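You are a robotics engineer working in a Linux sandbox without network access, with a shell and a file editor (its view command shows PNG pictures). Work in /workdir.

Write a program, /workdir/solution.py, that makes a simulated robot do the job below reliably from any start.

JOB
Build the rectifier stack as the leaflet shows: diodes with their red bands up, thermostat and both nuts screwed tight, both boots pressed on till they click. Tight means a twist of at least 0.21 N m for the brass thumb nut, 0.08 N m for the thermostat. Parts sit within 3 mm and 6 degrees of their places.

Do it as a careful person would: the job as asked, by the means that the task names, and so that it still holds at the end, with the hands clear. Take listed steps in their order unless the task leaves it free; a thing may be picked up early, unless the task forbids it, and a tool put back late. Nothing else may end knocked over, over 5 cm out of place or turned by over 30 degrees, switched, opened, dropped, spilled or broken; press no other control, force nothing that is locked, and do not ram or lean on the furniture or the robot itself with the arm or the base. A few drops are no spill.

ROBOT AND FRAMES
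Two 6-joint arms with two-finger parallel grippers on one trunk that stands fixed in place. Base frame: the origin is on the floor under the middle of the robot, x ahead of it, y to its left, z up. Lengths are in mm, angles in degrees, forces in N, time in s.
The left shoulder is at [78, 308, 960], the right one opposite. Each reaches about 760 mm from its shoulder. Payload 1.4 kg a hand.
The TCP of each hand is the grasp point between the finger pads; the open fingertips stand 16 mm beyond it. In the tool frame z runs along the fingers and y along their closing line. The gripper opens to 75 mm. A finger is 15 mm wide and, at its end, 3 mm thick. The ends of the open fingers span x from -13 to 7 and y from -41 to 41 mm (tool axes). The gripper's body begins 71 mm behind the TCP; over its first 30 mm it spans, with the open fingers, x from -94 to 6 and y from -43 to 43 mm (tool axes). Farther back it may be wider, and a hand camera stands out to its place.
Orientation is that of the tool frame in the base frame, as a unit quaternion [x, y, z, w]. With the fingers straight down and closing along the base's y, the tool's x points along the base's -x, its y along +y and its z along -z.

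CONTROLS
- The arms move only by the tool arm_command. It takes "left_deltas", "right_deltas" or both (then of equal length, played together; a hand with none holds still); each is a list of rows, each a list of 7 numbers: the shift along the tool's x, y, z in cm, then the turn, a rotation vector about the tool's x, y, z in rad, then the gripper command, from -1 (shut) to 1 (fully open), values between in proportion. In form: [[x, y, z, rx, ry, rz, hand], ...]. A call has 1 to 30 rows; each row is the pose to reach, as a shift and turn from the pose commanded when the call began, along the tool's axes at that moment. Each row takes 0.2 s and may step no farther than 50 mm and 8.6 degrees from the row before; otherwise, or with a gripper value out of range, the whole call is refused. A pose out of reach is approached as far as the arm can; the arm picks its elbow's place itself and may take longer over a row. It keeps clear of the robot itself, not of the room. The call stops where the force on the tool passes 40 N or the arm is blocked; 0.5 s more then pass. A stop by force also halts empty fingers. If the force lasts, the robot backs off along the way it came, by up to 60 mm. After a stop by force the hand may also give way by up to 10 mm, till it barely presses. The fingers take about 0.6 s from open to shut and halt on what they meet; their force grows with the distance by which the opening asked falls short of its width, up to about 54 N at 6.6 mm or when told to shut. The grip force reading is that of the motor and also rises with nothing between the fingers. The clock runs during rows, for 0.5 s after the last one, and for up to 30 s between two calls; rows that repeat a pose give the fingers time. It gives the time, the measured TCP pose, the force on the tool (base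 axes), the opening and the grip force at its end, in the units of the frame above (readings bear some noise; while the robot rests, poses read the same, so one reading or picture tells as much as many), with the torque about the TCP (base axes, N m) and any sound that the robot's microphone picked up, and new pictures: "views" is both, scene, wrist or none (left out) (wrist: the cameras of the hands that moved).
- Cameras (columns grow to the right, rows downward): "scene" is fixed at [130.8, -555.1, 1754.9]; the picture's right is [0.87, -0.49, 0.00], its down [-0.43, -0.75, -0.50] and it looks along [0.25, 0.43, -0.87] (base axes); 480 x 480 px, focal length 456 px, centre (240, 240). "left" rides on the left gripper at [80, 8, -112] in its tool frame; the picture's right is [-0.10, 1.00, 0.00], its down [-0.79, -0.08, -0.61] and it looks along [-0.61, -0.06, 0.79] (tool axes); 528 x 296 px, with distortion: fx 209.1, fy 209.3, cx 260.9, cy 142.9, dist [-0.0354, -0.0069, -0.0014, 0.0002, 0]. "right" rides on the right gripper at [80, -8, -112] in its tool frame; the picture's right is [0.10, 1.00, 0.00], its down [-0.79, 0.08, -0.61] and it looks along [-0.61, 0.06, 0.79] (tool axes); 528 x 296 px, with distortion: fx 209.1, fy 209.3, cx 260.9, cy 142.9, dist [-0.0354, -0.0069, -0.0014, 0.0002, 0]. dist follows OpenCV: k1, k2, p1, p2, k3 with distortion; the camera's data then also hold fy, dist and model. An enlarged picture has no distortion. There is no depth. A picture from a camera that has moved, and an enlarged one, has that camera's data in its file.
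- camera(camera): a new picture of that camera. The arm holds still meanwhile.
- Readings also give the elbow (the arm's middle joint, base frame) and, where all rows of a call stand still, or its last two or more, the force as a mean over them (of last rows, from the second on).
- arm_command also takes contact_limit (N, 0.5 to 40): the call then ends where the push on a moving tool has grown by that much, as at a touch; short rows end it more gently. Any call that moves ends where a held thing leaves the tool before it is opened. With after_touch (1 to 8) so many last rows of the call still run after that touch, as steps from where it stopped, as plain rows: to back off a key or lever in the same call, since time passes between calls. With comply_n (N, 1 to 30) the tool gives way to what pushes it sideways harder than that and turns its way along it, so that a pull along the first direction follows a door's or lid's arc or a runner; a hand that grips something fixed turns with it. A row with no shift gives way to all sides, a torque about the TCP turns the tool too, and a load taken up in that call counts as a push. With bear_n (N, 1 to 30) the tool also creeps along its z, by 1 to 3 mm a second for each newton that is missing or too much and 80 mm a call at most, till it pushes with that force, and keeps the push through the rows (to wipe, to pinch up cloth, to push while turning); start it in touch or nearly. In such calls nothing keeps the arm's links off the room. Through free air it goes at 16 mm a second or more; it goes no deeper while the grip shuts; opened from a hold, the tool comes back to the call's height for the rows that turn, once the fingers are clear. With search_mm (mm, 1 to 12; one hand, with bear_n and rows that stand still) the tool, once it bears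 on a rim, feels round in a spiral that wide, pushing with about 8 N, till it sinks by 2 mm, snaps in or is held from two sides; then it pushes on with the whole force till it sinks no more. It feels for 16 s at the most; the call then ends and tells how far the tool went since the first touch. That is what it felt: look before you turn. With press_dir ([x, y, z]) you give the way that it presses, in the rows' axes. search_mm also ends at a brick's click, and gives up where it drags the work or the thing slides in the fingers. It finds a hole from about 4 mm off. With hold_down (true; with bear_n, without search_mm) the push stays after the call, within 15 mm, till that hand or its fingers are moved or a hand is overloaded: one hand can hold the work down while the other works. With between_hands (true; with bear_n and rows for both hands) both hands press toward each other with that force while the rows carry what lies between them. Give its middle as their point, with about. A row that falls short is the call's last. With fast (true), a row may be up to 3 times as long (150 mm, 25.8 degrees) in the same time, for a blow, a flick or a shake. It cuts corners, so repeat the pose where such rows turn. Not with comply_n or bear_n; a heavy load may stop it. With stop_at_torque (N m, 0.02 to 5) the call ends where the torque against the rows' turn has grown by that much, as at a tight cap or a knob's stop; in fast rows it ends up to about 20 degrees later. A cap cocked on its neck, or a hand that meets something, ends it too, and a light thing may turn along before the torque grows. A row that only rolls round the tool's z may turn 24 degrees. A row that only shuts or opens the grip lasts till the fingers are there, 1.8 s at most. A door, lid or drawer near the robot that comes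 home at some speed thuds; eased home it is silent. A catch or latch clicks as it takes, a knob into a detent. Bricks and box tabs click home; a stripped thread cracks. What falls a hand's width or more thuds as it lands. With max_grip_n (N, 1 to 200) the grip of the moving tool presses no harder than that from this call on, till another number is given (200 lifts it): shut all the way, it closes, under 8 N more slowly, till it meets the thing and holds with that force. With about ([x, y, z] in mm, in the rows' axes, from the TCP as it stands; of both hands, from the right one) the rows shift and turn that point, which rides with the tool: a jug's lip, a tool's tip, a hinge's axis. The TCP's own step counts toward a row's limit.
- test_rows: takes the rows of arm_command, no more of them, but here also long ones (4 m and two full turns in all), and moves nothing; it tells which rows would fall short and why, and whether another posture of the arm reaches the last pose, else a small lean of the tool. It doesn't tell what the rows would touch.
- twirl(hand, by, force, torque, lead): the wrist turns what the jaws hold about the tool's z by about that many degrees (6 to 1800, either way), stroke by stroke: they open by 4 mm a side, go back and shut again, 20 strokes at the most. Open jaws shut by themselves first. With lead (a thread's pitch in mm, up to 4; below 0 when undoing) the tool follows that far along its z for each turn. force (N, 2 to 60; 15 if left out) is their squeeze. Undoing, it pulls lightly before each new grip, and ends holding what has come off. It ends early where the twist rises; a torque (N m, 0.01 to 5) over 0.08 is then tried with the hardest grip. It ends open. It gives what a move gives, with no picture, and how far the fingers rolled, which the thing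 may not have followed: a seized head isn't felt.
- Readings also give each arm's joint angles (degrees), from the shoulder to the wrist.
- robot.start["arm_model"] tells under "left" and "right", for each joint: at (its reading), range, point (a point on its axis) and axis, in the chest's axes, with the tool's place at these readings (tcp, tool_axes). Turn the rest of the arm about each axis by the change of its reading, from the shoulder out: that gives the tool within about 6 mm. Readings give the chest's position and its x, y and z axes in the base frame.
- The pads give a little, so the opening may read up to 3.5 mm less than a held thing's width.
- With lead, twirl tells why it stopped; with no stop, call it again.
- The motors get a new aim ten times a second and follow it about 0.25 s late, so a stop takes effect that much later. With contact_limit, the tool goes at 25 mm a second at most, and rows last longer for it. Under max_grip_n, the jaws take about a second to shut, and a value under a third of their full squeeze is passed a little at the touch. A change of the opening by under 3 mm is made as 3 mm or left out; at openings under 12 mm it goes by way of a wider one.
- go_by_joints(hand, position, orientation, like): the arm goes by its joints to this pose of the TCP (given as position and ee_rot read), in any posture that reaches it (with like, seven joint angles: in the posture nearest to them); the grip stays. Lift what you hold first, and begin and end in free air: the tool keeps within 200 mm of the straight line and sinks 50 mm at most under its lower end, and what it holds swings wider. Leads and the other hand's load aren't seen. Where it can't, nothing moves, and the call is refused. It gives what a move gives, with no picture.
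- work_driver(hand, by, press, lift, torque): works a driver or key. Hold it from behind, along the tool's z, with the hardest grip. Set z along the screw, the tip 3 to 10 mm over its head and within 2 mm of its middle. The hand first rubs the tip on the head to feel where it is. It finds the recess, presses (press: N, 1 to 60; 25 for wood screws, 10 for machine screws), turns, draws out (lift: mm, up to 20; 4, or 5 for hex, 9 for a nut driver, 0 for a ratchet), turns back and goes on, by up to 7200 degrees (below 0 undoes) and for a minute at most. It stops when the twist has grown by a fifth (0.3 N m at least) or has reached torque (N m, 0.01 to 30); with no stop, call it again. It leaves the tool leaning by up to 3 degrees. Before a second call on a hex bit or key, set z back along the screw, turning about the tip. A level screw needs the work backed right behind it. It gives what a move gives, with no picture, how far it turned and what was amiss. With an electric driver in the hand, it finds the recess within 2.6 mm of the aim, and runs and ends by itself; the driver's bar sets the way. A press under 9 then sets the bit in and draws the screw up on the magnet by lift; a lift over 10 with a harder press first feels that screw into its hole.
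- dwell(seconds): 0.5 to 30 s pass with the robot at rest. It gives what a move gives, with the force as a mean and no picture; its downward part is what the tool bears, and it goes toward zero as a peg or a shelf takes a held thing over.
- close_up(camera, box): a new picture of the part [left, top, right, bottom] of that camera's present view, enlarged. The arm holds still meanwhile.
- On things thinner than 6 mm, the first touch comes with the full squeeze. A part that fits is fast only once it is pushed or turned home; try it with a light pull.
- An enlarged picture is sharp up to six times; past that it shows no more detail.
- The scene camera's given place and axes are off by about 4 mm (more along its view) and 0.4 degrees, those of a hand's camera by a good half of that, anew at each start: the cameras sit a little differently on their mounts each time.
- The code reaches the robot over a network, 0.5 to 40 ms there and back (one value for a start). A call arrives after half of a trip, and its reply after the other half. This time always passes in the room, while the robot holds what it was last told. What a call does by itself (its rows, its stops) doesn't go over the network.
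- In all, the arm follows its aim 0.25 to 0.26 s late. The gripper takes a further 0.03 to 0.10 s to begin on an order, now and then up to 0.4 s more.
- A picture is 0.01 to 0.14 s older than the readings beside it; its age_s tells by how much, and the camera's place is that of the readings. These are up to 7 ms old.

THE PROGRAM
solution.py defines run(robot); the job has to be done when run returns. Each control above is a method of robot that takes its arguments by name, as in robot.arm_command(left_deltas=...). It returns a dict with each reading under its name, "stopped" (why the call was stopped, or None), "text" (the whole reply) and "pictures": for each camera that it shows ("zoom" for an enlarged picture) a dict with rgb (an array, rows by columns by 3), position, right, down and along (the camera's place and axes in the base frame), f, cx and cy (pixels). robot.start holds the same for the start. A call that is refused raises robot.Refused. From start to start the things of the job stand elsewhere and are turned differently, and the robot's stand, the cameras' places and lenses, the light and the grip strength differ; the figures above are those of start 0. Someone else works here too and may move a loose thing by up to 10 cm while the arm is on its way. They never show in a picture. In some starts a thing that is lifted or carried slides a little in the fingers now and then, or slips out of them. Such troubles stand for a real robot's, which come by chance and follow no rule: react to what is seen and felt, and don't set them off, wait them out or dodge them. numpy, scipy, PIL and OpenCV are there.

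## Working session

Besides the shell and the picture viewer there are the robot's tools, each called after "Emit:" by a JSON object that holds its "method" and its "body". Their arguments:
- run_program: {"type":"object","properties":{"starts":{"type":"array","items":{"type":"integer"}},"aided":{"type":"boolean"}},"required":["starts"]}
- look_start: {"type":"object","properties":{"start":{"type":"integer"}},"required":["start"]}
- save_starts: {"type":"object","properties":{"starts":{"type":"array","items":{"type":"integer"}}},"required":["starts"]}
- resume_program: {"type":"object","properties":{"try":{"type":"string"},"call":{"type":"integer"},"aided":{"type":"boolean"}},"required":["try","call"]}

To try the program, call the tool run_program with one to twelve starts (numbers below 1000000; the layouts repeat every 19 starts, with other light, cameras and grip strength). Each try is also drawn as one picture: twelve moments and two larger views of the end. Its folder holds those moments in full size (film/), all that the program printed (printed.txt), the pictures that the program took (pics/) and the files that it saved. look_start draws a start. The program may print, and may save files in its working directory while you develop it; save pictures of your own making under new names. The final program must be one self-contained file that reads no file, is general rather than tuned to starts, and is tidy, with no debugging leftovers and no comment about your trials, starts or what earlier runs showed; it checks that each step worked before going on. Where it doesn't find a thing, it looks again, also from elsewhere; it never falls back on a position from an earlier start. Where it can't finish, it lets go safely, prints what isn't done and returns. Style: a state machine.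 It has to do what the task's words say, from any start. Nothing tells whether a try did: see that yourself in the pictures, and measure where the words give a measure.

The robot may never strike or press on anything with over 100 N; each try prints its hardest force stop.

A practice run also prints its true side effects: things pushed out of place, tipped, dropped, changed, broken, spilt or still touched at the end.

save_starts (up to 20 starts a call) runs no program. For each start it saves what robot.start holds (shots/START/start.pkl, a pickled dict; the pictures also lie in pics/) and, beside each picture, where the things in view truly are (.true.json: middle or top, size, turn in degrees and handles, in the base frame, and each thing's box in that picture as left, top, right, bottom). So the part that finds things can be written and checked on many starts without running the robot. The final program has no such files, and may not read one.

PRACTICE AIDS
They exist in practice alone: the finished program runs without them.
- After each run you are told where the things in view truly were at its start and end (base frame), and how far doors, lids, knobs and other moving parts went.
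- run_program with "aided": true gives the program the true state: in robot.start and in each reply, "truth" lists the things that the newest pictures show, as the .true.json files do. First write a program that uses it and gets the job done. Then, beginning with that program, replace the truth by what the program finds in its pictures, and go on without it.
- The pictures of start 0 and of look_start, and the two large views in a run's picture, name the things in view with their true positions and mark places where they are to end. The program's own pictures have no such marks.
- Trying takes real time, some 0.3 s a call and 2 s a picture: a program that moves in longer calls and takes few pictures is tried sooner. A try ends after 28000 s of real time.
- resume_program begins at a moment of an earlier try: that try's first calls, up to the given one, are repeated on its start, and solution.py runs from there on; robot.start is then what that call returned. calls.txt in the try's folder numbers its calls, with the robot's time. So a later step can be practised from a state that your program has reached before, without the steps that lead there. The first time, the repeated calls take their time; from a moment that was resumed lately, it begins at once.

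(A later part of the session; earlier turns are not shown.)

```bash
cd /workdir/dev; cat arm.py kin.py
```

```text
# ------------------------------------------------------------------ an arm


class Arm:
    """One arm. Its methods take true poses of the fingers."""

    def __init__(self, robot, hand):
        self.robot, self.hand, self.side = robot, hand, SIDE[hand]
        self.model = ArmModel(hand)
        self.reply = robot.start
        self.commanded = self.read()
        self.opening = self.gap
        self.adrift = False
        self.hold = None
        self.lens = robot.start['pictures'][hand]
        self.balance = np.ones(3, np.float32)

    def read(self):
        R = Rotation.from_quat(self.reply[self.hand + '_ee_rot']).as_matrix()
        return pose(R, self.reply[self.hand + '_position'])

    @property
    def gap(self):
        return float(self.reply[self.hand + '_finger_gap'])

    @property
    def force(self):
        return np.array(self.reply[self.hand + '_force'], float)

    @property
    def torque(self):
        return np.array(self.reply[self.hand + '_wrist_torque'], float)

    @property
    def tool(self):
        return self.model.tool(self.read())

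    @property
    def aim(self):
        return self.model.tool(self.commanded)

    def play(self, commands, openings=None, **options):
        """One call with these poses (as the motors read them); gives why it stopped, if it did."""
        openings = [self.opening] * len(commands) if openings is None else openings
        back = inv(self.commanded)
        rows = []
        for T, opening in zip(commands, openings):
            D = back @ T
            grip = np.clip(2 * opening / FULL_GAP - 1, -1, 1)
            rows.append([float(v) for v in (*D[:3, 3] / 10, *rotvec(D[:3, :3]), grip)])
        self.reply = self.robot.arm_command(**{self.hand + '_deltas': rows}, **options)
        self.opening = openings[-1]
        stopped, short = self.reply['stopped'], 'out of reach' in self.reply['text']
        if short and max(np.divide(apart(self.read(), commands[-1]), (9, 4))) > 1:
            stopped = stopped or 'the pose is out of reach'
        self.commanded = self.read() if stopped else commands[-1]
        self.adrift |= bool(stopped or short)
        return stopped

    def anchor(self):
        """In free air, set the command anew where a call has shifted it by an unknown amount."""
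        if self.adrift:
            T = self.read()
            try:
                self.reply = self.robot.go_by_joints(hand=self.hand, position=T[:3, 3].tolist(),
                                                     orientation=Rotation.from_matrix(T[:3, :3]).as_quat().tolist(),
                                                     like=list(self.reply[self.hand + '_joint angles']))
            except self.robot.Refused:
                return
            self.commanded, self.adrift = T, False

    def heard(self, sound):
        return any(line.startswith('heard') and sound in line for line in self.reply['text'].split('\n'))

    def run(self, commands, **options):
        """Play any number of rows, split where they step too far."""
        rows, last = [], self.commanded
        for T in commands:
            d, a = apart(last, T)
            pieces = int(max(np.ceil(d / 48), np.ceil(a / 8.3), 1))
            rows += [blend(last, T, (k + 1) / pieces) for k in range(pieces)]
            last = T
        while rows:
            count = next((k for k, T in enumerate(rows[:30]) if apart(self.commanded, T)[1] > 160), 30)
            stopped = self.play(rows[:count], **options)
            if stopped:
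                return stopped
            rows = rows[count:]
        return None

    def rows(self, tools, step):
        """Commands that pass through the tool poses at an even pace, easing in and out."""
        cost = np.cumsum([0] + [max(d / step, a / min(7.0, step / 2), 1e-6) for d, a in map(apart, tools, tools[1:])])
        n = int(np.ceil(cost[-1]))
        marks = np.linspace(0, 1, n + 1)[1:] if n < 3 else np.r_[0.4, np.linspace(1.2, n - 0.2, n), n + 0.6, n + 1] / (n + 1)
        places = np.minimum(np.interp(marks * cost[-1], cost, np.arange(len(tools))), len(tools) - 1 - 1e-9)
        return [self.model.command(blend(tools[int(k)], tools[int(k) + 1], k % 1)) for k in places]

    def arc(self, tool, count=16):
        """The tool poses on the way to a pose when each joint turns evenly."""
        q0, q1 = solve_arm(self.hand, self.commanded)[0], solve_arm(self.hand, self.model.command(tool))[0]
        return np.array([self.model.tool(arm_chain(self.hand, q)[2]) for q in np.linspace(q0, q1, count)[:-1]] + [tool])

    def swing(self, tool, step=40.0):
        self.anchor()
        return self.run(self.rows(self.arc(tool), step))

    def line(self, tool, step=20.0, **options):
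        """Go straight to a pose."""
        return self.run(self.rows([self.aim, tool], step), **options)

    def rise(self, height, step=12.0):
        """Go straight up, or down for a height below zero."""
        return self.line(shifted(self.aim, height * UP), step)

    def toward(self, tool):
        """The aim that puts the fingers at a pose if they keep trailing their aim as they do now."""
        return tool @ inv(self.tool) @ self.aim

    def settle(self, tool, points=((0, 0, 0),), within=0.4, tries=2):
        """In free air, make up for what is missing to a pose at some points of the tool's frame; gives what is left."""
        def error():
            return np.linalg.norm(apply(self.tool, points) - apply(tool, points), axis=1).max()

        for _ in range(tries):
            if within < error() and apart(self.tool, tool)[0] < 12:
                self.run([self.model.command(self.toward(tool))] * 2)
        return error()

    def grip(self, opening, **options):
        """Move the fingers and wait for them."""
        self.play([self.commanded] * 3, [opening] * 3, **options)
        return self.gap

    def picture(self, points=None, margin=12.0, grow=1.5):
        """A view enlarged to the given points and a margin (mm) round them; else of all above the gripper."""
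        height, width = self.lens['rgb'].shape[:2]
        centre, f = np.array([self.lens['cx'], self.lens['cy']]), self.lens['f']
        low, high = centre + f * np.array([-0.93, -0.68]), centre + f * np.array([0.93, 0.36])
        if points is not None:
            c = apply(inv(self.model.camera(self.read())), points)
            depth = np.maximum(c[:, 2:], 30)
            xy = np.clip(c[:, :2] / depth, -1.3, 1.3)
            px = centre + f * xy * (1 + self.lens['dist'][0] * (xy ** 2).sum(1, keepdims=True))
            low, high = (np.clip(v, 0, (width, centre[1] + 0.4 * f)) for v in
                         ((px - f * margin / depth).min(0), (px + f * margin / depth).max(0)))
        size = np.array([width, height], float)
        half = size * np.clip(((high - low) / size).max(), 1 / 5.5, 1) / 2
        middle = np.clip((low + high) / 2, half, size - half)
        box = [float(v) for v in (*(middle - half), *(middle + half))]
        shot = self.robot.close_up(camera=self.hand, box=box)['pictures']['zoom']
        return self.view_of(shot, grow)

    def view_of(self, shot, grow=1.5):
        u, _, vt = np.linalg.svd(np.c_[shot['right'], shot['down'], shot['along']])
        read = pose(u @ vt, shot['position']) @ inv(self.model.mount)
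        view = View(shot, self.model.camera(read))
        view.read, view.arm = read, self
        view.blocked = hand_mask(view, view.T @ self.model.fingers, self.gap, grow)
        return view


def polar_pose(hand, azimuth, radius, z, lean=0.0, turn=0.0):
    """A tool pose by its bearing (degrees, outward positive) and distance from the arm's axis."""
    a = np.radians(azimuth) * SIDE[hand]
    p = arm_base(hand) + radius * np.array([np.cos(a), np.sin(a), 0])
    return pose(tool_rot(a + np.radians(turn), np.radians(lean)), (p[0], p[1], z))
import copy
from collections import Counter
from enum import Enum, auto

import cv2
import numpy as np
from scipy.spatial.transform import Rotation

# ---------------------------------------------------------------- geometry

AHEAD, UP = np.array([1.0, 0.0, 0.0]), np.array([0.0, 0.0, 1.0])
TABLE_Z = 730.0


def unit(v):
    v = np.asarray(v, float)
    return v / np.linalg.norm(v)


def rot(vec):
    """The matrices of rotation vectors."""
    vec = np.asarray(vec, float)
    turns = np.linalg.norm(vec, axis=-1)[..., None, None] / np.pi
    K = vec[..., [[0, 2, 1], [2, 0, 0], [1, 0, 0]]] * [[0, -1, 1], [1, 0, -1], [-1, 1, 0]]
    return np.eye(3) + np.sinc(turns) * K + np.sinc(turns / 2) ** 2 / 2 * K @ K


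def rotvec(R):
    return Rotation.from_matrix(R).as_rotvec()


def rot_z(a):
    c, s = np.cos(a), np.sin(a)
    return np.array([[c, -s, 0], [s, c, 0], [0, 0, 1.0]])


def rot_y(a):
    c, s = np.cos(a), np.sin(a)
    return np.array([[c, 0, s], [0, 1.0, 0], [-s, 0, c]])


def rot_x(a):
    c, s = np.cos(a), np.sin(a)
    return np.array([[1.0, 0, 0], [0, c, -s], [0, s, c]])


def pose(R=None, p=(0, 0, 0)):
    R = np.eye(3) if R is None else R
    T = np.zeros(R.shape[:-2] + (4, 4))
    T[..., :3, :3], T[..., :3, 3], T[..., 3, 3] = R, p, 1
    return T


def inv(T):
    return pose(T[:3, :3].T, -T[:3, :3].T @ T[:3, 3])


def apply(T, pts):
    return np.asarray(pts, float) @ T[:3, :3].T + T[:3, 3]


def apply_all(poses, pts):
    return np.asarray(pts, float) @ np.swapaxes(poses[..., :3, :3], -1, -2) + poses[..., None, :3, 3]


def shifted(T, d):
    T = T.copy()
    T[..., :3, 3] += d
    return T


DOWN = np.diag([-1.0, 1.0, -1.0])


def tool_rot(heading, lean=0.0, roll=0.0):
    """Fingers down, the camera looking along `heading`; `lean` tips the fingers that way."""
    return rot_z(heading) @ rot_y(-lean) @ rot_x(roll) @ DOWN


# -------------------------------------------------------------- kinematics

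SIDE = {'left': 1.0, 'right': -1.0}
SHOULDER_Z = 960.0
UPPER_ARM = 264.0
FOREARM = float(np.hypot(245.0, 60.0))
FOREARM_BEND = float(np.arctan2(60.0, 245.0))
JOINT_LOW = np.radians([-148, -88, 2, -88, 2, -118])
JOINT_HIGH = np.radians([173, 118, 175, 88, 178, 118])
WRIST_IN_TOOL = np.array([-44.0, 0.0, -166.3])


def arm_base(hand):
    return np.array([60.0, 300.0 * SIDE[hand], SHOULDER_Z])


def arm_chain(hand, q):
    """Joint points, joint axes and the tool's pose for six joint angles."""
    s = SIDE[hand]
    offsets = ((0, 0, 0), (20, 0, 0), (0, 0, 264), (245, 0, 60), (0, 0, -74), (0, 0, -35.3))
    own_axes = np.array([(0, 0, -s), (0, 1, 0), (0, 1, 0), (0, 1, 0), (s, 0, 0), (0, 0, s)])
    turns = rot((q - np.radians([0, 0, 90, 90, 90, 0]))[..., None] * own_axes)
    R, p = np.eye(3), arm_base(hand)
    points, axes = [], []
    for k in range(6):
        p = p + R @ offsets[k]
        points.append(p)
        axes.append(R @ own_axes[k])
        R = R @ turns[..., k, :, :]
    return points, axes, pose(R @ DOWN, p + R @ [-44.0, 0, -131.0])


def solve_arm(hand, T):
    """Joint angles (elbow up) for tool poses, and how many mm of reach are left over."""
    s = SIDE[hand]
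    wrist = T[..., :3, :3] @ WRIST_IN_TOOL + T[..., :3, 3] - arm_base(hand)
    azimuth = np.arctan2(wrist[..., 1], wrist[..., 0])
    c, n = np.cos(azimuth)[..., None], np.sin(azimuth)[..., None]
    R = T[..., :3, :3] @ DOWN
    ahead, across = c * R[..., 0, :] + n * R[..., 1, :], c * R[..., 1, :] - n * R[..., 0, :]
    pitch = np.arctan2(ahead[..., 2], R[..., 2, 2])
    roll = -np.arcsin(np.clip(across[..., 2], -1, 1))
    spin = np.arctan2(across[..., 0], across[..., 1])
    r = np.hypot(wrist[..., 0], wrist[..., 1]) - 20 + 74 * np.sin(pitch)
    z = wrist[..., 2] + 74 * np.cos(pitch)
    d = np.hypot(r, z)
    elbow = np.arccos(np.clip((d * d - UPPER_ARM ** 2 - FOREARM ** 2) / (2 * UPPER_ARM * FOREARM), -1, 1))
    q2 = np.arctan2(r, z) - np.arctan2(FOREARM * np.sin(elbow), UPPER_ARM + FOREARM * np.cos(elbow))
    q3 = elbow + FOREARM_BEND
    q = np.stack([-s * azimuth, q2, q3, pitch - q2 - q3 + np.pi, np.pi / 2 + s * roll, s * spin], -1)
    return q, UPPER_ARM + FOREARM - d


def blend(A, B, t):
    """The pose at share t of the straight way from A to B."""
    return pose(A[:3, :3] @ rot(t * rotvec(A[:3, :3].T @ B[:3, :3])), A[:3, 3] + t * (B[:3, 3] - A[:3, 3]))


def apart(A, B):
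    """Distance (mm) and angle (degrees) between two poses."""
    cos = (np.trace(A[:3, :3].T @ B[:3, :3]) - 1) / 2
    return np.linalg.norm(A[:3, 3] - B[:3, 3]), np.degrees(np.arccos(np.clip(cos, -1, 1)))
```

```bash
cd /workdir/dev; cat plan.py
```

```text
# ------------------------------------------------------------------ grasps

HOVER = 38.0
EASY_LEAN = {NUT: 6, THERMOSTAT: 6, BLUE_BOOT: 10, RED_BOOT: 10}
STIFF = unit([-44, 0, -250])
PAD_END = np.array([[6.5, 0, 16], [-5.5, 0, 16]])


class Grip:
    """A family of grasps of one width: tool poses in the part's frame, and their costs."""

    def __init__(self, width, room, poses, costs=0.0, carries=True, sink=0.0, builds=True):
        self.width, self.opening, self.carries = width, min(width + 2 * room, FULL_GAP), carries
        self.poses = np.array(poses)
        self.costs = np.broadcast_to(costs, len(self.poses))
        self.sink, self.builds = sink, builds and carries


def round_grip(radius, z, depth):
    """Across a round part at height z, from all round in a plane through its axis."""
    turns = [tool_rot(0, a) for a in np.radians(np.arange(-180, 180, 5))]
    return Grip(2 * radius, 7, [pose(R, (0, 0, z) - R @ (0.5, 0, depth)) for R in turns])


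def pinch(x, y, floor, heading, lean):
    """The pose with the lowest corner of the fingertips over a point and at the height `floor`."""
    R = tool_rot(np.radians(heading), np.radians(lean))
    contact = R @ (0.5 + 4.5 * np.clip(lean / 25, -1, 1), 0, 16)
    return pose(R, (x - contact[0], y - contact[1], floor - (PAD_END @ R.T)[:, 2].min()))


def flat_grip(radius, floor):
    return spread_grip(2 * radius, 6, [(0, 0, 0, 0)], floor, range(-20, 60, 5), 0.5 * (floor > 0))


def spread_grip(width, room, places, floor, leans, cost, carries=True):
    """Pinches at (x, y, heading, cost) with each of the leans."""
    poses = [pinch(x, y, floor, heading, lean) for x, y, heading, _ in places for lean in leans]
    return Grip(width, room, poses, np.repeat([cost + place[3] for place in places], len(leans)), carries, max(-floor, 0))


def strip_grips(width, middle, free, headings, floors):
    """Across a long part: near its middle to carry it, farther out only to drag it."""
    near = [(middle + dx, 0, h, (1.5 * dx / free) ** 2) for dx in np.linspace(-free, free, 5) for h in headings]
    far = [(x, 0, h, 0) for x in (-104, -85, -55, -30, 30, 55, 85, 104) for h in headings]
    return [spread_grip(width, 7, near, floor, range(-20, 55, 5), cost) for floor, cost in floors] + [
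        spread_grip(width, 7, far, floors[0][0], range(0, 55, 5), 1, False)]


def tilted_grip(width, top):
    """Across a tall block with one finger low on its side and the other just below its top edge."""
    poses, costs = [], []
    for roll in np.radians((-22, -17, -11, 11, 17, 22)):
        for lean in np.radians(range(0, 50, 5)):
            R = rot_x(roll) @ tool_rot(0, lean)
            low = PAD_END[(PAD_END @ R.T)[:, 2].argmin()]
            for x in (-12, 0, 12):
                poses.append(pose(R, np.array([x, 0, top / 2]) - R @ low))
                costs.append(1 + (roll / 0.25) ** 2 + (x / 14) ** 2)
    return Grip(width + 3, 7, poses, costs, builds=False)


def endwise_grip(length, radius):
    """From end to end of a round part that lies on its side."""
    turns = [rot_x(np.pi / 2) @ rot_x(roll) @ rot_z(yaw) @ tool_rot(0, np.radians(1))
             for roll in np.radians((-15, 0, 15)) for yaw in (0, np.pi)]
    return Grip(length, 9, [pose(R, (0, 0, length / 2) - R @ (0.5, 0, 19 - 0.75 * radius)) for R in turns], 3, builds=False)


def bar_grips(x):
    tab = [(x, y, h, -y / 20) for y in (-38, -55) for h in (90, -90)]
    return strip_grips(50, 0.15 * x, 14, (0, 180), ((0.2, 3), (-3, 1), (-6, 0))) + [
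        spread_grip(30, 6, tab, floor, range(0, 55, 5), cost, False) for floor, cost in ((0.2, 3), (-4, 2))]


GRIPS = {
    LOWER_BAR: bar_grips(-TAB_X),
    UPPER_BAR: bar_grips(TAB_X),
    LOCATOR: strip_grips(54, 0, 40, (0,), ((0.6, 1), (-4, 0))) + [
        spread_grip(11, 9, [(s * DIODE_PITCH / 2, 0, 90, 0) for s in (-1, 1)], floor, range(20, 65, 5), cost)
        for floor, cost in ((0.6, 5), (-4, 4))],
    COOLER: strip_grips(54, 0, 16, (0,), ((2, 0),)) + [
        tilted_grip(54, 34),
        spread_grip(8.2, 5, [(s * 108.3, 0, 90, 0) for s in (-1, 1)], 4.8, range(10, 56, 3), 1, False)],
    DIODE: [round_grip(21, 14.5, 12)],
    SLEEVE: [round_grip(7, 27, 13)],
    COLLAR: [flat_grip(14, 1.5)],
    WASHER: [flat_grip(12, 0.2), flat_grip(12, -3)],
    NUT: [round_grip(14.4, 9.5, 12)],
    THERMOSTAT: [round_grip(11, 14.6, 12), endwise_grip(21, 11)],
    BLUE_BOOT: [round_grip(9.5, 12, 11), endwise_grip(23, 9.5)],
    RED_BOOT: [round_grip(9.5, 12, 11), endwise_grip(23, 9.5)],
}


def spins(kind):
    """The turns about a part's own axis that leave it the same."""
    count = 24 if kind.radius else 2 if kind in (LOCATOR, COOLER) else 1
    return np.array([pose(rot_z(2 * np.pi * k / count)) for k in range(count)])


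# ---------------------------------------------------------------- the table

ON_RESTS = (LOWER_BAR, UPPER_BAR, LOCATOR, WASHER)


class Scene:
    """The known parts, and a map of how far each place is from anything else on the mat."""

    def __init__(self):
        self.things, self.open_mat = [], None

    def of(self, kind):
        return [thing for thing in self.things if thing.kind is kind]

    @property
    def base(self):
        return self.of(BASE)[0]

    @property
    def loose(self):
        return [thing for thing in self.things if thing.kind in LOOSE_KINDS and not thing.built]

    def add_washer_rest(self):
        """The washers lie side by side on the two ribs of a rest, which the fingers have to keep off."""
        washers = [thing.T[:3, 3] for thing in self.of(WASHER) if TABLE_Z + 7 < thing.T[2, 3] < TABLE_Z + 17]
        if len(washers) == 2 and abs(np.linalg.norm(washers[1] - washers[0]) - 51) < 6 and not self.of(WASHER_REST):
            x, y, _ = washers[1] - washers[0]
            self.things.append(Thing(WASHER_REST, pose(rot_z(np.arctan2(y, x)), np.r_[np.mean(washers, 0)[:2], TABLE_Z])))

    def others(self, *skip):
        return [(thing.kind.shape, thing.T) for thing in self.things if thing not in skip]

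    def move_base(self, T):
        for thing in self.things:
            if thing.built:
                thing.T = T @ thing.place
        self.base.T = T

    def map_mat(self, views):
        masks = [view.blocked for view in views]
        for view in views:
            cover = view.blocked.astype(np.uint8)
            for thing in self.things:
                for hull in thing.kind.shape.hulls():
                    px, depth = view.project(apply(thing.T, hull))
                    if depth.min() > 30:
                        outline = cv2.convexHull(np.clip(px, -4000, 4000).round().astype(np.int32))
                        cv2.fillConvexPoly(cover, outline, 1)
                        cv2.polylines(cover, [outline], True, 1, int(10 * view.f / depth.mean()) + 1)
            view.blocked = cover > 0
        chart = Chart(views, MAP_LOW, MAP_HIGH, MAP_CELL)
        seen = chart.layer(None, 8) > 0.004
        taken = seen & (chart.layer('mat', 8) < 0.3)
        for view, mask in zip(views, masks):
            view.blocked = mask
        cells = np.stack(np.meshgrid(*(MAP_LOW[k] + MAP_CELL * np.arange(chart.size[k]) for k in (0, 1)), 0), -1)[:, :, 0]
        for thing in self.things:
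            if thing.kind in ON_RESTS and not thing.built:
                taken |= ~seen & (thing.beside(cells) < 8)
        taken[[0, -1]], taken[:, [0, -1]] = True, True
        self.open_mat = MAP_CELL * cv2.distanceTransform((~taken).astype(np.uint8), cv2.DIST_L2, 5)

    def mat_room(self, pts):
        j, i = np.moveaxis(np.round((pts[..., :2] - MAP_LOW) / MAP_CELL).astype(int), -1, 0)
        return self.open_mat[np.clip(i, 0, len(self.open_mat) - 1), np.clip(j, 0, self.open_mat.shape[1] - 1)]

    def clearance(self, pts, radii, skip, far=12.0):
        """How far balls are from the table and the parts, up to `far`."""
        radii = np.broadcast_to(radii, pts.shape[:-1])
        room = np.minimum(pts[..., 2] - radii - TABLE_Z, far)
        for things, top in (([self.base], STUD_TOP), ([t for t in self.things if t.kind is not BASE], None)):
            things = [thing for thing in things if thing not in skip]
            top = TABLE_Z + top if top else max([thing.corners[:, 2].max() for thing in things], default=0)
            low = pts[..., 2] - radii < top + far
            p, r, least = pts[low], radii[low], room[low]
            for thing in things:
                corners = thing.corners
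                a, b = corners.min(0) - far, corners.max(0) + far
                near = np.flatnonzero((p[:, 0] + r > a[0]) & (p[:, 0] - r < b[0]) & (p[:, 1] + r > a[1]) & (p[:, 1] - r < b[1]))
                least[near] = np.minimum(least[near], thing.clearance(p[near]) - r[near])
            room[low] = least
        return room

    def floor_room(self, pts, skip):
        """How far places on the table are from the parts and from anything else."""
        room = self.mat_room(pts)
        for thing in self.things:
            if thing not in skip and not thing.built:
                room = np.minimum(room, thing.beside(pts))
        return room

    def hand_cost(self, arm, tools, opening, skip, lift=HOVER, easy_lean=28):
        """What speaks against the hand being at each of the tool poses; infinite where it can't be."""
        cost = np.full(tools.shape[:-2], np.inf)
        ok = (tools[..., 2, 2] < -0.35) & (np.abs(tools[..., 2, 1]) < 0.4)
        spare = np.minimum(arm.model.slack(tools[ok], opening), arm.model.slack(shifted(tools[ok], lift * UP), opening))
        ok[ok] = spare > 1
        T, spare = tools[ok], spare[spare > 1]
        balls = hand_balls(arm.hand, opening)
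        tips = balls[:, 2] > 0
        rooms = np.zeros((len(T), 3))
        for k in range(0, len(T), 3000):
            pts = apply_all(T[k:k + 3000], balls[:, :3])
            room = self.clearance(pts, balls[:, 3], skip)
            low = np.where(pts[:, tips, 2] < TABLE_Z + 14, self.mat_room(pts[:, tips]), 12)
            rooms[k:k + 3000] = np.c_[room[:, tips].min(1), room[:, ~tips].min(1), low.min(1)]
            rooms[k:k + 3000, 2] = np.minimum(rooms[k:k + 3000, 2] + 2, self.clearance(pts[:, tips] + 5 * UP, balls[tips, 3], skip).min(1))
        lean = np.degrees(np.arccos(np.clip(T[:, 2, :3] @ STIFF, -1, 1)))
        cost[ok] = np.where((rooms[:, 0] > -0.6) & (rooms[:, 1] > 2.5), 0, np.inf) + (lean / easy_lean) ** 2 + 10 * T[:, 2, 1] ** 2 \
            + 3 * ramp(spare, 16, 0) ** 2 + 0.3 * ramp(spare, 50, 0) + 3 * ramp(rooms[:, 1], 10, 2) ** 2 + 4 * ramp(rooms[:, 2], 5, 0)
        return cost

    def route(self, arm, tool, load=None):
        """Commands that go up, across and down to a pose, clear of everything."""
        opening = max(arm.gap, arm.opening)
        balls = hand_balls(arm.hand, opening)
        if load:
            outline = np.r_[footprint(load.kind), np.vstack(load.kind.shape.hulls())]
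            balls = np.r_[balls, np.c_[apply(arm.hold, outline), np.zeros(len(outline))]]
        way = arm.arc(tool, int(np.clip(max(np.divide(apart(arm.aim, tool), (15, 6))), 4, 40)))
        rises = np.arange(0, 200, 10.0)
        pts = apply_all(way, balls[:, :3])[:, None] + rises[:, None, None] * UP
        room = self.clearance(pts, balls[:, 3], [load], 20.0).min(2)
        if room[:, 0].min() > min(room[0, 0], room[-1, 0], 18) - 1 > 5 and apart(way[0], tool)[0] < 120 \
                and arm.model.slack(way, opening).min() > 0:
            return arm.rows(way, 20)
        blocked = (room < 18) | ((pts[..., 2] - balls[:, 3]).min(2) < TABLE_Z + 45)
        rise = np.where(blocked, rises + 10, 0).max(1)
        rise = np.max([rise[np.clip(np.arange(len(way)) + k, 0, len(way) - 1)] - 4 * abs(k) for k in range(-8, 9)], 0)

        def lifted(T, height):
            T = shifted(T, height * UP)
            inward = unit((arm_base(arm.hand) - T[:3, 3]) * (1, 1, 0))
            options = np.array([shifted(T, d * toward) for d in range(0, 150, 5) for toward in (inward, AHEAD)])
            fine = arm.model.slack(options, opening) > 0.5
            if load:
                fine &= PLATFORM.distance(apply_all(options, balls[:, :3])).min(1) > 12
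            return options[np.argmax(fine)]

        up, down = ([lifted(way[k], h) for h in np.linspace(0, rise[k], 6)] for k in (0, -1))
        across = [lifted(T, h) for T, h in zip(way, rise)]
        return arm.rows(up, 18) + arm.rows(across, 25 if load else 38) + arm.rows([across[-1]] + down[:0:-1] + [tool], 16)


# -------------------------------------------------------------- planning


class Move:
    """One grasp and carry: with which arm and grip, from which tool pose, and where the part goes."""

    def __init__(self, arm, grip, tool, target, purpose, cost):
        self.arm, self.grip, self.tool, self.target, self.purpose, self.cost = arm, grip, tool, target, purpose, cost


def footprint(kind):
    """Points that cover a part as seen from above."""
    if kind.radius:
        return np.vstack(kind.shape.hulls())
    return np.vstack([grid(np.arange(b[0], b[3] + 1, (b[3] - b[0]) / np.ceil((b[3] - b[0]) / 12)),
                           np.linspace(b[1], b[4], int((b[4] - b[1]) / 12) + 2), 0) for b in kind.shape.boxes])


def postures(kind):
    """The ways in which a part is put down on the table, about the origin."""
    if kind.radius is None:
        return [pose(rot_z(a)) for a in np.arange(24 // len(spins(kind))) * np.pi / 12]
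    lying = [look.rest for look in kind.looks if look.rest[2, 2] < 0.5]
    return [np.eye(4)] + [pose(rot_z(a)) @ rest for rest in lying for a in np.arange(8) * np.pi / 4]


def relay_poses(scene, thing, keep_clear=()):
    """Free places, well spread, where the part can be put down for a new grasp, and their costs."""
    kind = thing.kind
    step = 20 if kind.radius else 25
    spots = grid(np.arange(230, 640, step), np.arange(-560, 561, step), TABLE_Z)
    room = scene.floor_room(spots, [thing])
    for other in keep_clear:
        room = np.minimum(room, other.beside(spots))
    poses, costs = [], []
    if kind.radius:
        chosen = []
        for k in np.argsort(-np.minimum(room, 70), kind='stable'):
            if room[k] > kind.radius + 22 and all(np.linalg.norm(spots[k] - spots[j]) > 75 for j in chosen):
                chosen.append(k)
        for k in chosen:
            poses += [shifted(T, spots[k]) for T in postures(kind)]
            costs += [ramp(room[k] - kind.radius, 50, 20)] * len(postures(kind))
        return poses, costs
    spots = spots[room > 36]
    for T in postures(kind):
        fit = scene.floor_room(apply(T, footprint(kind)) + spots[:, None], [thing]).min(1)
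        chosen = []
        for k in np.argsort(-fit):
            if fit[k] > 10 and all(np.linalg.norm(spots[k] - spots[j]) > 70 for j in chosen):
                chosen.append(k)
        poses += [shifted(T, spots[k]) for k in chosen]
        costs += [1.5 * ramp(fit[k], 30, 10) for k in chosen]
    return poses, costs


def drag_poses(scene, thing):
    """Where a long part gets to when it is slid straight over free table."""
    pts = apply(thing.T, footprint(thing.kind))
    poses = []
    for a in np.radians(np.arange(90, 271, 15)):
        for distance in range(10, 130, 10):
            shift = distance * np.array([np.cos(a), np.sin(a), 0])
            fresh = thing.beside(pts + shift) > 14
            if (scene.floor_room(pts + shift, [thing])[fresh] < 4).any():
                break
            if distance % 20 == 0:
                poses.append(shifted(thing.T, shift))
    return poses


def fits_part(arm, kind, grip):
    """Which of the grasps keep the hand, but for its fingers' ends, off the part itself."""
    balls = hand_balls(arm.hand, grip.opening)
    if grip.width != 54 and kind in (LOCATOR, COOLER):
        balls = balls[balls[:, 2] < -30]
    return (kind.shape.distance(apply_all(grip.poses, balls[:, :3])) - balls[:, 3]).min(1) > 1.5


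def plan_move(scene, arms, thing, goal, lift=HOVER, keep_clear=(), banned=()):
    """The first move of the cheapest way to bring a part to the goal pose, or with no goal out of the way."""
    kind = thing.kind
    options = [(arm, grip) for arm in arms for grip in GRIPS[kind]]
    owner = [(arm, grip, G) for arm, grip in options for G in grip.poses]
    extra = np.concatenate([np.where(fits_part(arm, kind, grip), grip.costs, np.inf) for arm, grip in options])
    aslant = np.array([not grip.builds or kind.radius is None and grip.width < 50 for _, grip, _ in owner])
    carries = np.array([grip.carries for _, grip, _ in owner])

    def costs(poses, rise=HOVER, putting=True, easy_lean=28):
        """Cost by pose, grasp and spin. Fingers that stand beyond the part's underside let go that much higher."""
        frames = (np.array(poses)[:, None] @ spins(kind))[:, None]
        return np.concatenate([scene.hand_cost(arm, shifted(frames @ grip.poses[:, None], putting * grip.sink * UP),
                                               grip.opening, [thing], rise, easy_lean) for arm, grip in options], 1)

    picks = costs([thing.T], putting=False)[0] + extra[:, None]
    for g, s in np.argwhere(np.isfinite(picks)):
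        tool = thing.T @ spins(kind)[s] @ owner[g][2]
        picks[g, s] += 4 * sum(d < 12 and a < 14 for d, a in (apart(tool, T) for T in banned))
    pick = picks.min(1)

    def move(g, target, purpose, cost):
        arm, grip, G = owner[g]
        return Move(arm, grip, thing.T @ spins(kind)[picks[g].argmin()] @ G, target, purpose, cost)

    best = None
    if not np.isfinite(pick).any():
        return best
    if goal is not None:
        finish = np.where(carries, costs([goal], lift, True, EASY_LEAN.get(kind, 20))[0].min(1) + np.where(aslant, 20, 0), np.inf)
        g = (pick + finish).argmin()
        if np.isfinite(pick[g] + finish[g]):
            best = move(g, goal, 'build', pick[g] + finish[g])
            if best.cost < 8:
                return best
    poses, prices = relay_poses(scene, thing, keep_clear)
    relays = len(poses)
    if kind.radius is None:
        poses += drag_poses(scene, thing)
    if not poses:
        return best
    table = costs(poses).min(2)
    regrasp = np.where([grip.sink > 0 for _, grip, _ in owner], np.inf, extra)
    prices = np.r_[prices, np.ones(len(poses) - relays)] + 4
    onward = np.zeros(len(poses))
    if goal is not None:
        rest = finish
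        for _ in range(3):
            onward = (table + regrasp + rest).min(1)
            rest = np.minimum(finish, np.where(carries, (table + (prices + onward)[:, None])[:relays].min(0, initial=np.inf), np.inf))
    reach = np.min([np.linalg.norm(np.array(poses)[:, :2, 3] - arm_base(arm.hand)[:2], axis=1) for arm in arms], 0)
    onward[relays:] = np.minimum(onward, reach / 5)[relays:]
    total = pick + table + (prices + onward)[:, None]
    total[:relays, ~carries] = np.inf
    p, g = np.unravel_index(total.argmin(), total.shape)
    if np.isfinite(total[p, g]) and (best is None or total[p, g] < best.cost):
        best = move(g, poses[p], 'relay' if p < relays else 'drag', total[p, g])
    return best


# ------------------------------------------------------------------ the job


def seat(x=0.0, y=0.0, z=0.0):
    return pose(None, (x, y, PLATE_Z + z))


def on_studs(kind, z):
    return [(kind, seat(side * STUD_X, 0, z)) for side in (-1, 1)]


STEPS = ([(THERMOSTAT, seat(0, PIN_Y))] + on_studs(SLEEVE, 0) + [(LOWER_BAR, seat()), (LOCATOR, seat(z=4))]
         + [(DIODE, seat(k * DIODE_PITCH, 0, 4)) for k in (0, -1, 1)] + [(UPPER_BAR, seat(z=24)), (COOLER, seat(z=28))]
         + on_studs(COLLAR, 38) + on_studs(WASHER, 46) + on_studs(NUT, 49)
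         + [(BLUE_BOOT, seat(-TAB_X, POST_Y, 4)), (RED_BOOT, seat(TAB_X, POST_Y, 28))])


def entry_rise(kind, place):
    """How far above its place a part first meets what it goes over or into."""
    if kind is THERMOSTAT:
        return 8.0
    if kind is DIODE:
        return 6.0
    if kind in (BLUE_BOOT, RED_BOOT):
        return POST_TOP - 4
    return STUD_TOP - place[2, 3]


# ---------------------------------------------------------- towing the base

TRAIL = 260.0
BASE_RIM = np.r_[grid(np.linspace(-120, 120, 17), (-70, 70), 0), grid((-120, 120), np.linspace(-55, 55, 8), 0)]


def towed(T, side, shift):
    """The poses of the base while one stud is pulled along a line and the rest trails after it."""
    stud, tail = apply(T, [(side * STUD_X, 0, 0), (side * (STUD_X - TRAIL), 0, 0)])
    count = int(np.linalg.norm(shift) / 15) + 1
    poses = []
    for _ in range(count):
        stud = stud + shift / count
        along = unit(stud - tail)
        tail = stud - TRAIL * along
        poses.append(pose(rot_z(np.arctan2(side * along[1], side * along[0])), stud - STUD_X * along))
    return poses


def far_approaches(scene, arms):
    """For each part that only a leaning hand gets at: the low balls of the hand in some grasps, and their costs."""
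    found = []
    for thing in scene.loose:
        if min(reaches(thing.middle)) < 480:
            continue
        balls, costs = [], []
        for arm in arms:
            for grip in GRIPS[thing.kind]:
                tools = (thing.T @ spins(thing.kind))[:, None] @ grip.poses[fits_part(arm, thing.kind, grip)]
                tools = tools.reshape(-1, 4, 4)
                cost = scene.hand_cost(arm, tools, grip.opening, scene.things) + (0 if grip.carries else 6)
                hand = hand_balls(arm.hand, grip.opening)
                hand = hand[(hand[:, 2] < -30) | (hand[:, 2] > 14)]
                for k in np.flatnonzero(cost < min(cost.min(initial=np.inf) + 5, 20))[::2]:
                    balls.append(np.c_[apply(tools[k], hand[:, :3]), hand[:, 3]])
                    costs.append(cost[k])
        if costs:
            keep = np.linspace(0, len(costs) - 1, min(len(costs), 40)).astype(int)
            found.append((np.array(balls)[keep], np.array(costs)[keep] - min(costs)))
    return found


def reaches(point):
    """How far a point is from each arm's axis."""
    return [np.linalg.norm((point - arm_base(hand))[:2]) for hand in SIDE]


def site_cost(T, approaches):
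    """What speaks against building with the base at pose T."""
    cost = 0.0
    for x, y, weight in ((-STUD_X, 0, 1), (STUD_X, 0, 1), (0, PIN_Y, 0.5), (-TAB_X, POST_Y, 0.3), (TAB_X, POST_Y, 0.3)):
        point = apply(T, [x, y, 0])
        near, far = sorted(reaches(point))
        cost += weight * ((max(near - 455, 0) / 20) ** 2 + (max(far - 500, 0) / 60) ** 2 + (max(250 - point[0], 0) / 15) ** 2)
    for balls, costs in approaches:
        room = (BASE.shape.distance(apply(inv(T), balls[..., :3])) - balls[..., 3]).min(1)
        cost += min((costs + 3 * ramp(room, 25, 10) + 30 * ramp(room, 10, -5)).min(), 30)
    return cost


def plan_tow(scene, arms):
    """The first pull (stud, shift) toward a better site, the poses on the whole way there, and the parts in that way."""
    base = scene.base
    approaches = far_approaches(scene, arms)
    small = [thing for thing in scene.loose if thing.kind.radius and thing.kind not in ON_RESTS]
    middles = np.array([thing.middle * (1, 1, 0) + (TABLE_Z + 20) * UP for thing in small]).reshape(-1, 3)
    sizes = np.array([np.hypot(thing.kind.radius, thing.lying * thing.kind.height / 2) for thing in small])
    gaps = BASE.shape.distance(apply(inv(base.T), middles)) - sizes
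    best = (site_cost(base.T, approaches), None, [], [])
    for shift in grid(np.arange(-200, 1, 20), np.arange(-125, 126, 25), 0):
        for sides in ((1,), (-1,), (1, -1), (-1, 1)):
            if np.linalg.norm(shift) < 30:
                continue
            way = [base.T]
            for side in sides:
                way += towed(way[-1], side, shift + apply(base.T, [side * STUD_X, 0, 0]) - apply(way[-1], [side * STUD_X, 0, 0]))
            rim = apply_all(np.array(way), BASE_RIM).reshape(-1, 3)
            moved = base.beside(rim)
            room = scene.floor_room(rim[moved > 6], small + [base])
            if (room < np.minimum(0.25 * moved[moved > 6], 14)).any():
                continue
            left = BASE.shape.distance(apply_all(np.array([inv(T) for T in way]), middles)) - sizes
            crowded = (left.min(0) < np.minimum(gaps - 4, 16)) | (left[-1] < np.minimum(gaps - 4, 28))
            cost = 1.5 * len(sides) + 2.0 * crowded.sum() + np.linalg.norm(shift) / 200
            if cost < best[0]:
                cost += site_cost(way[-1], approaches)
            if cost < best[0]:
                best = (cost, (sides[0], shift), way, [thing for thing, yes in zip(small, crowded) if yes])
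    return best[1:]
```

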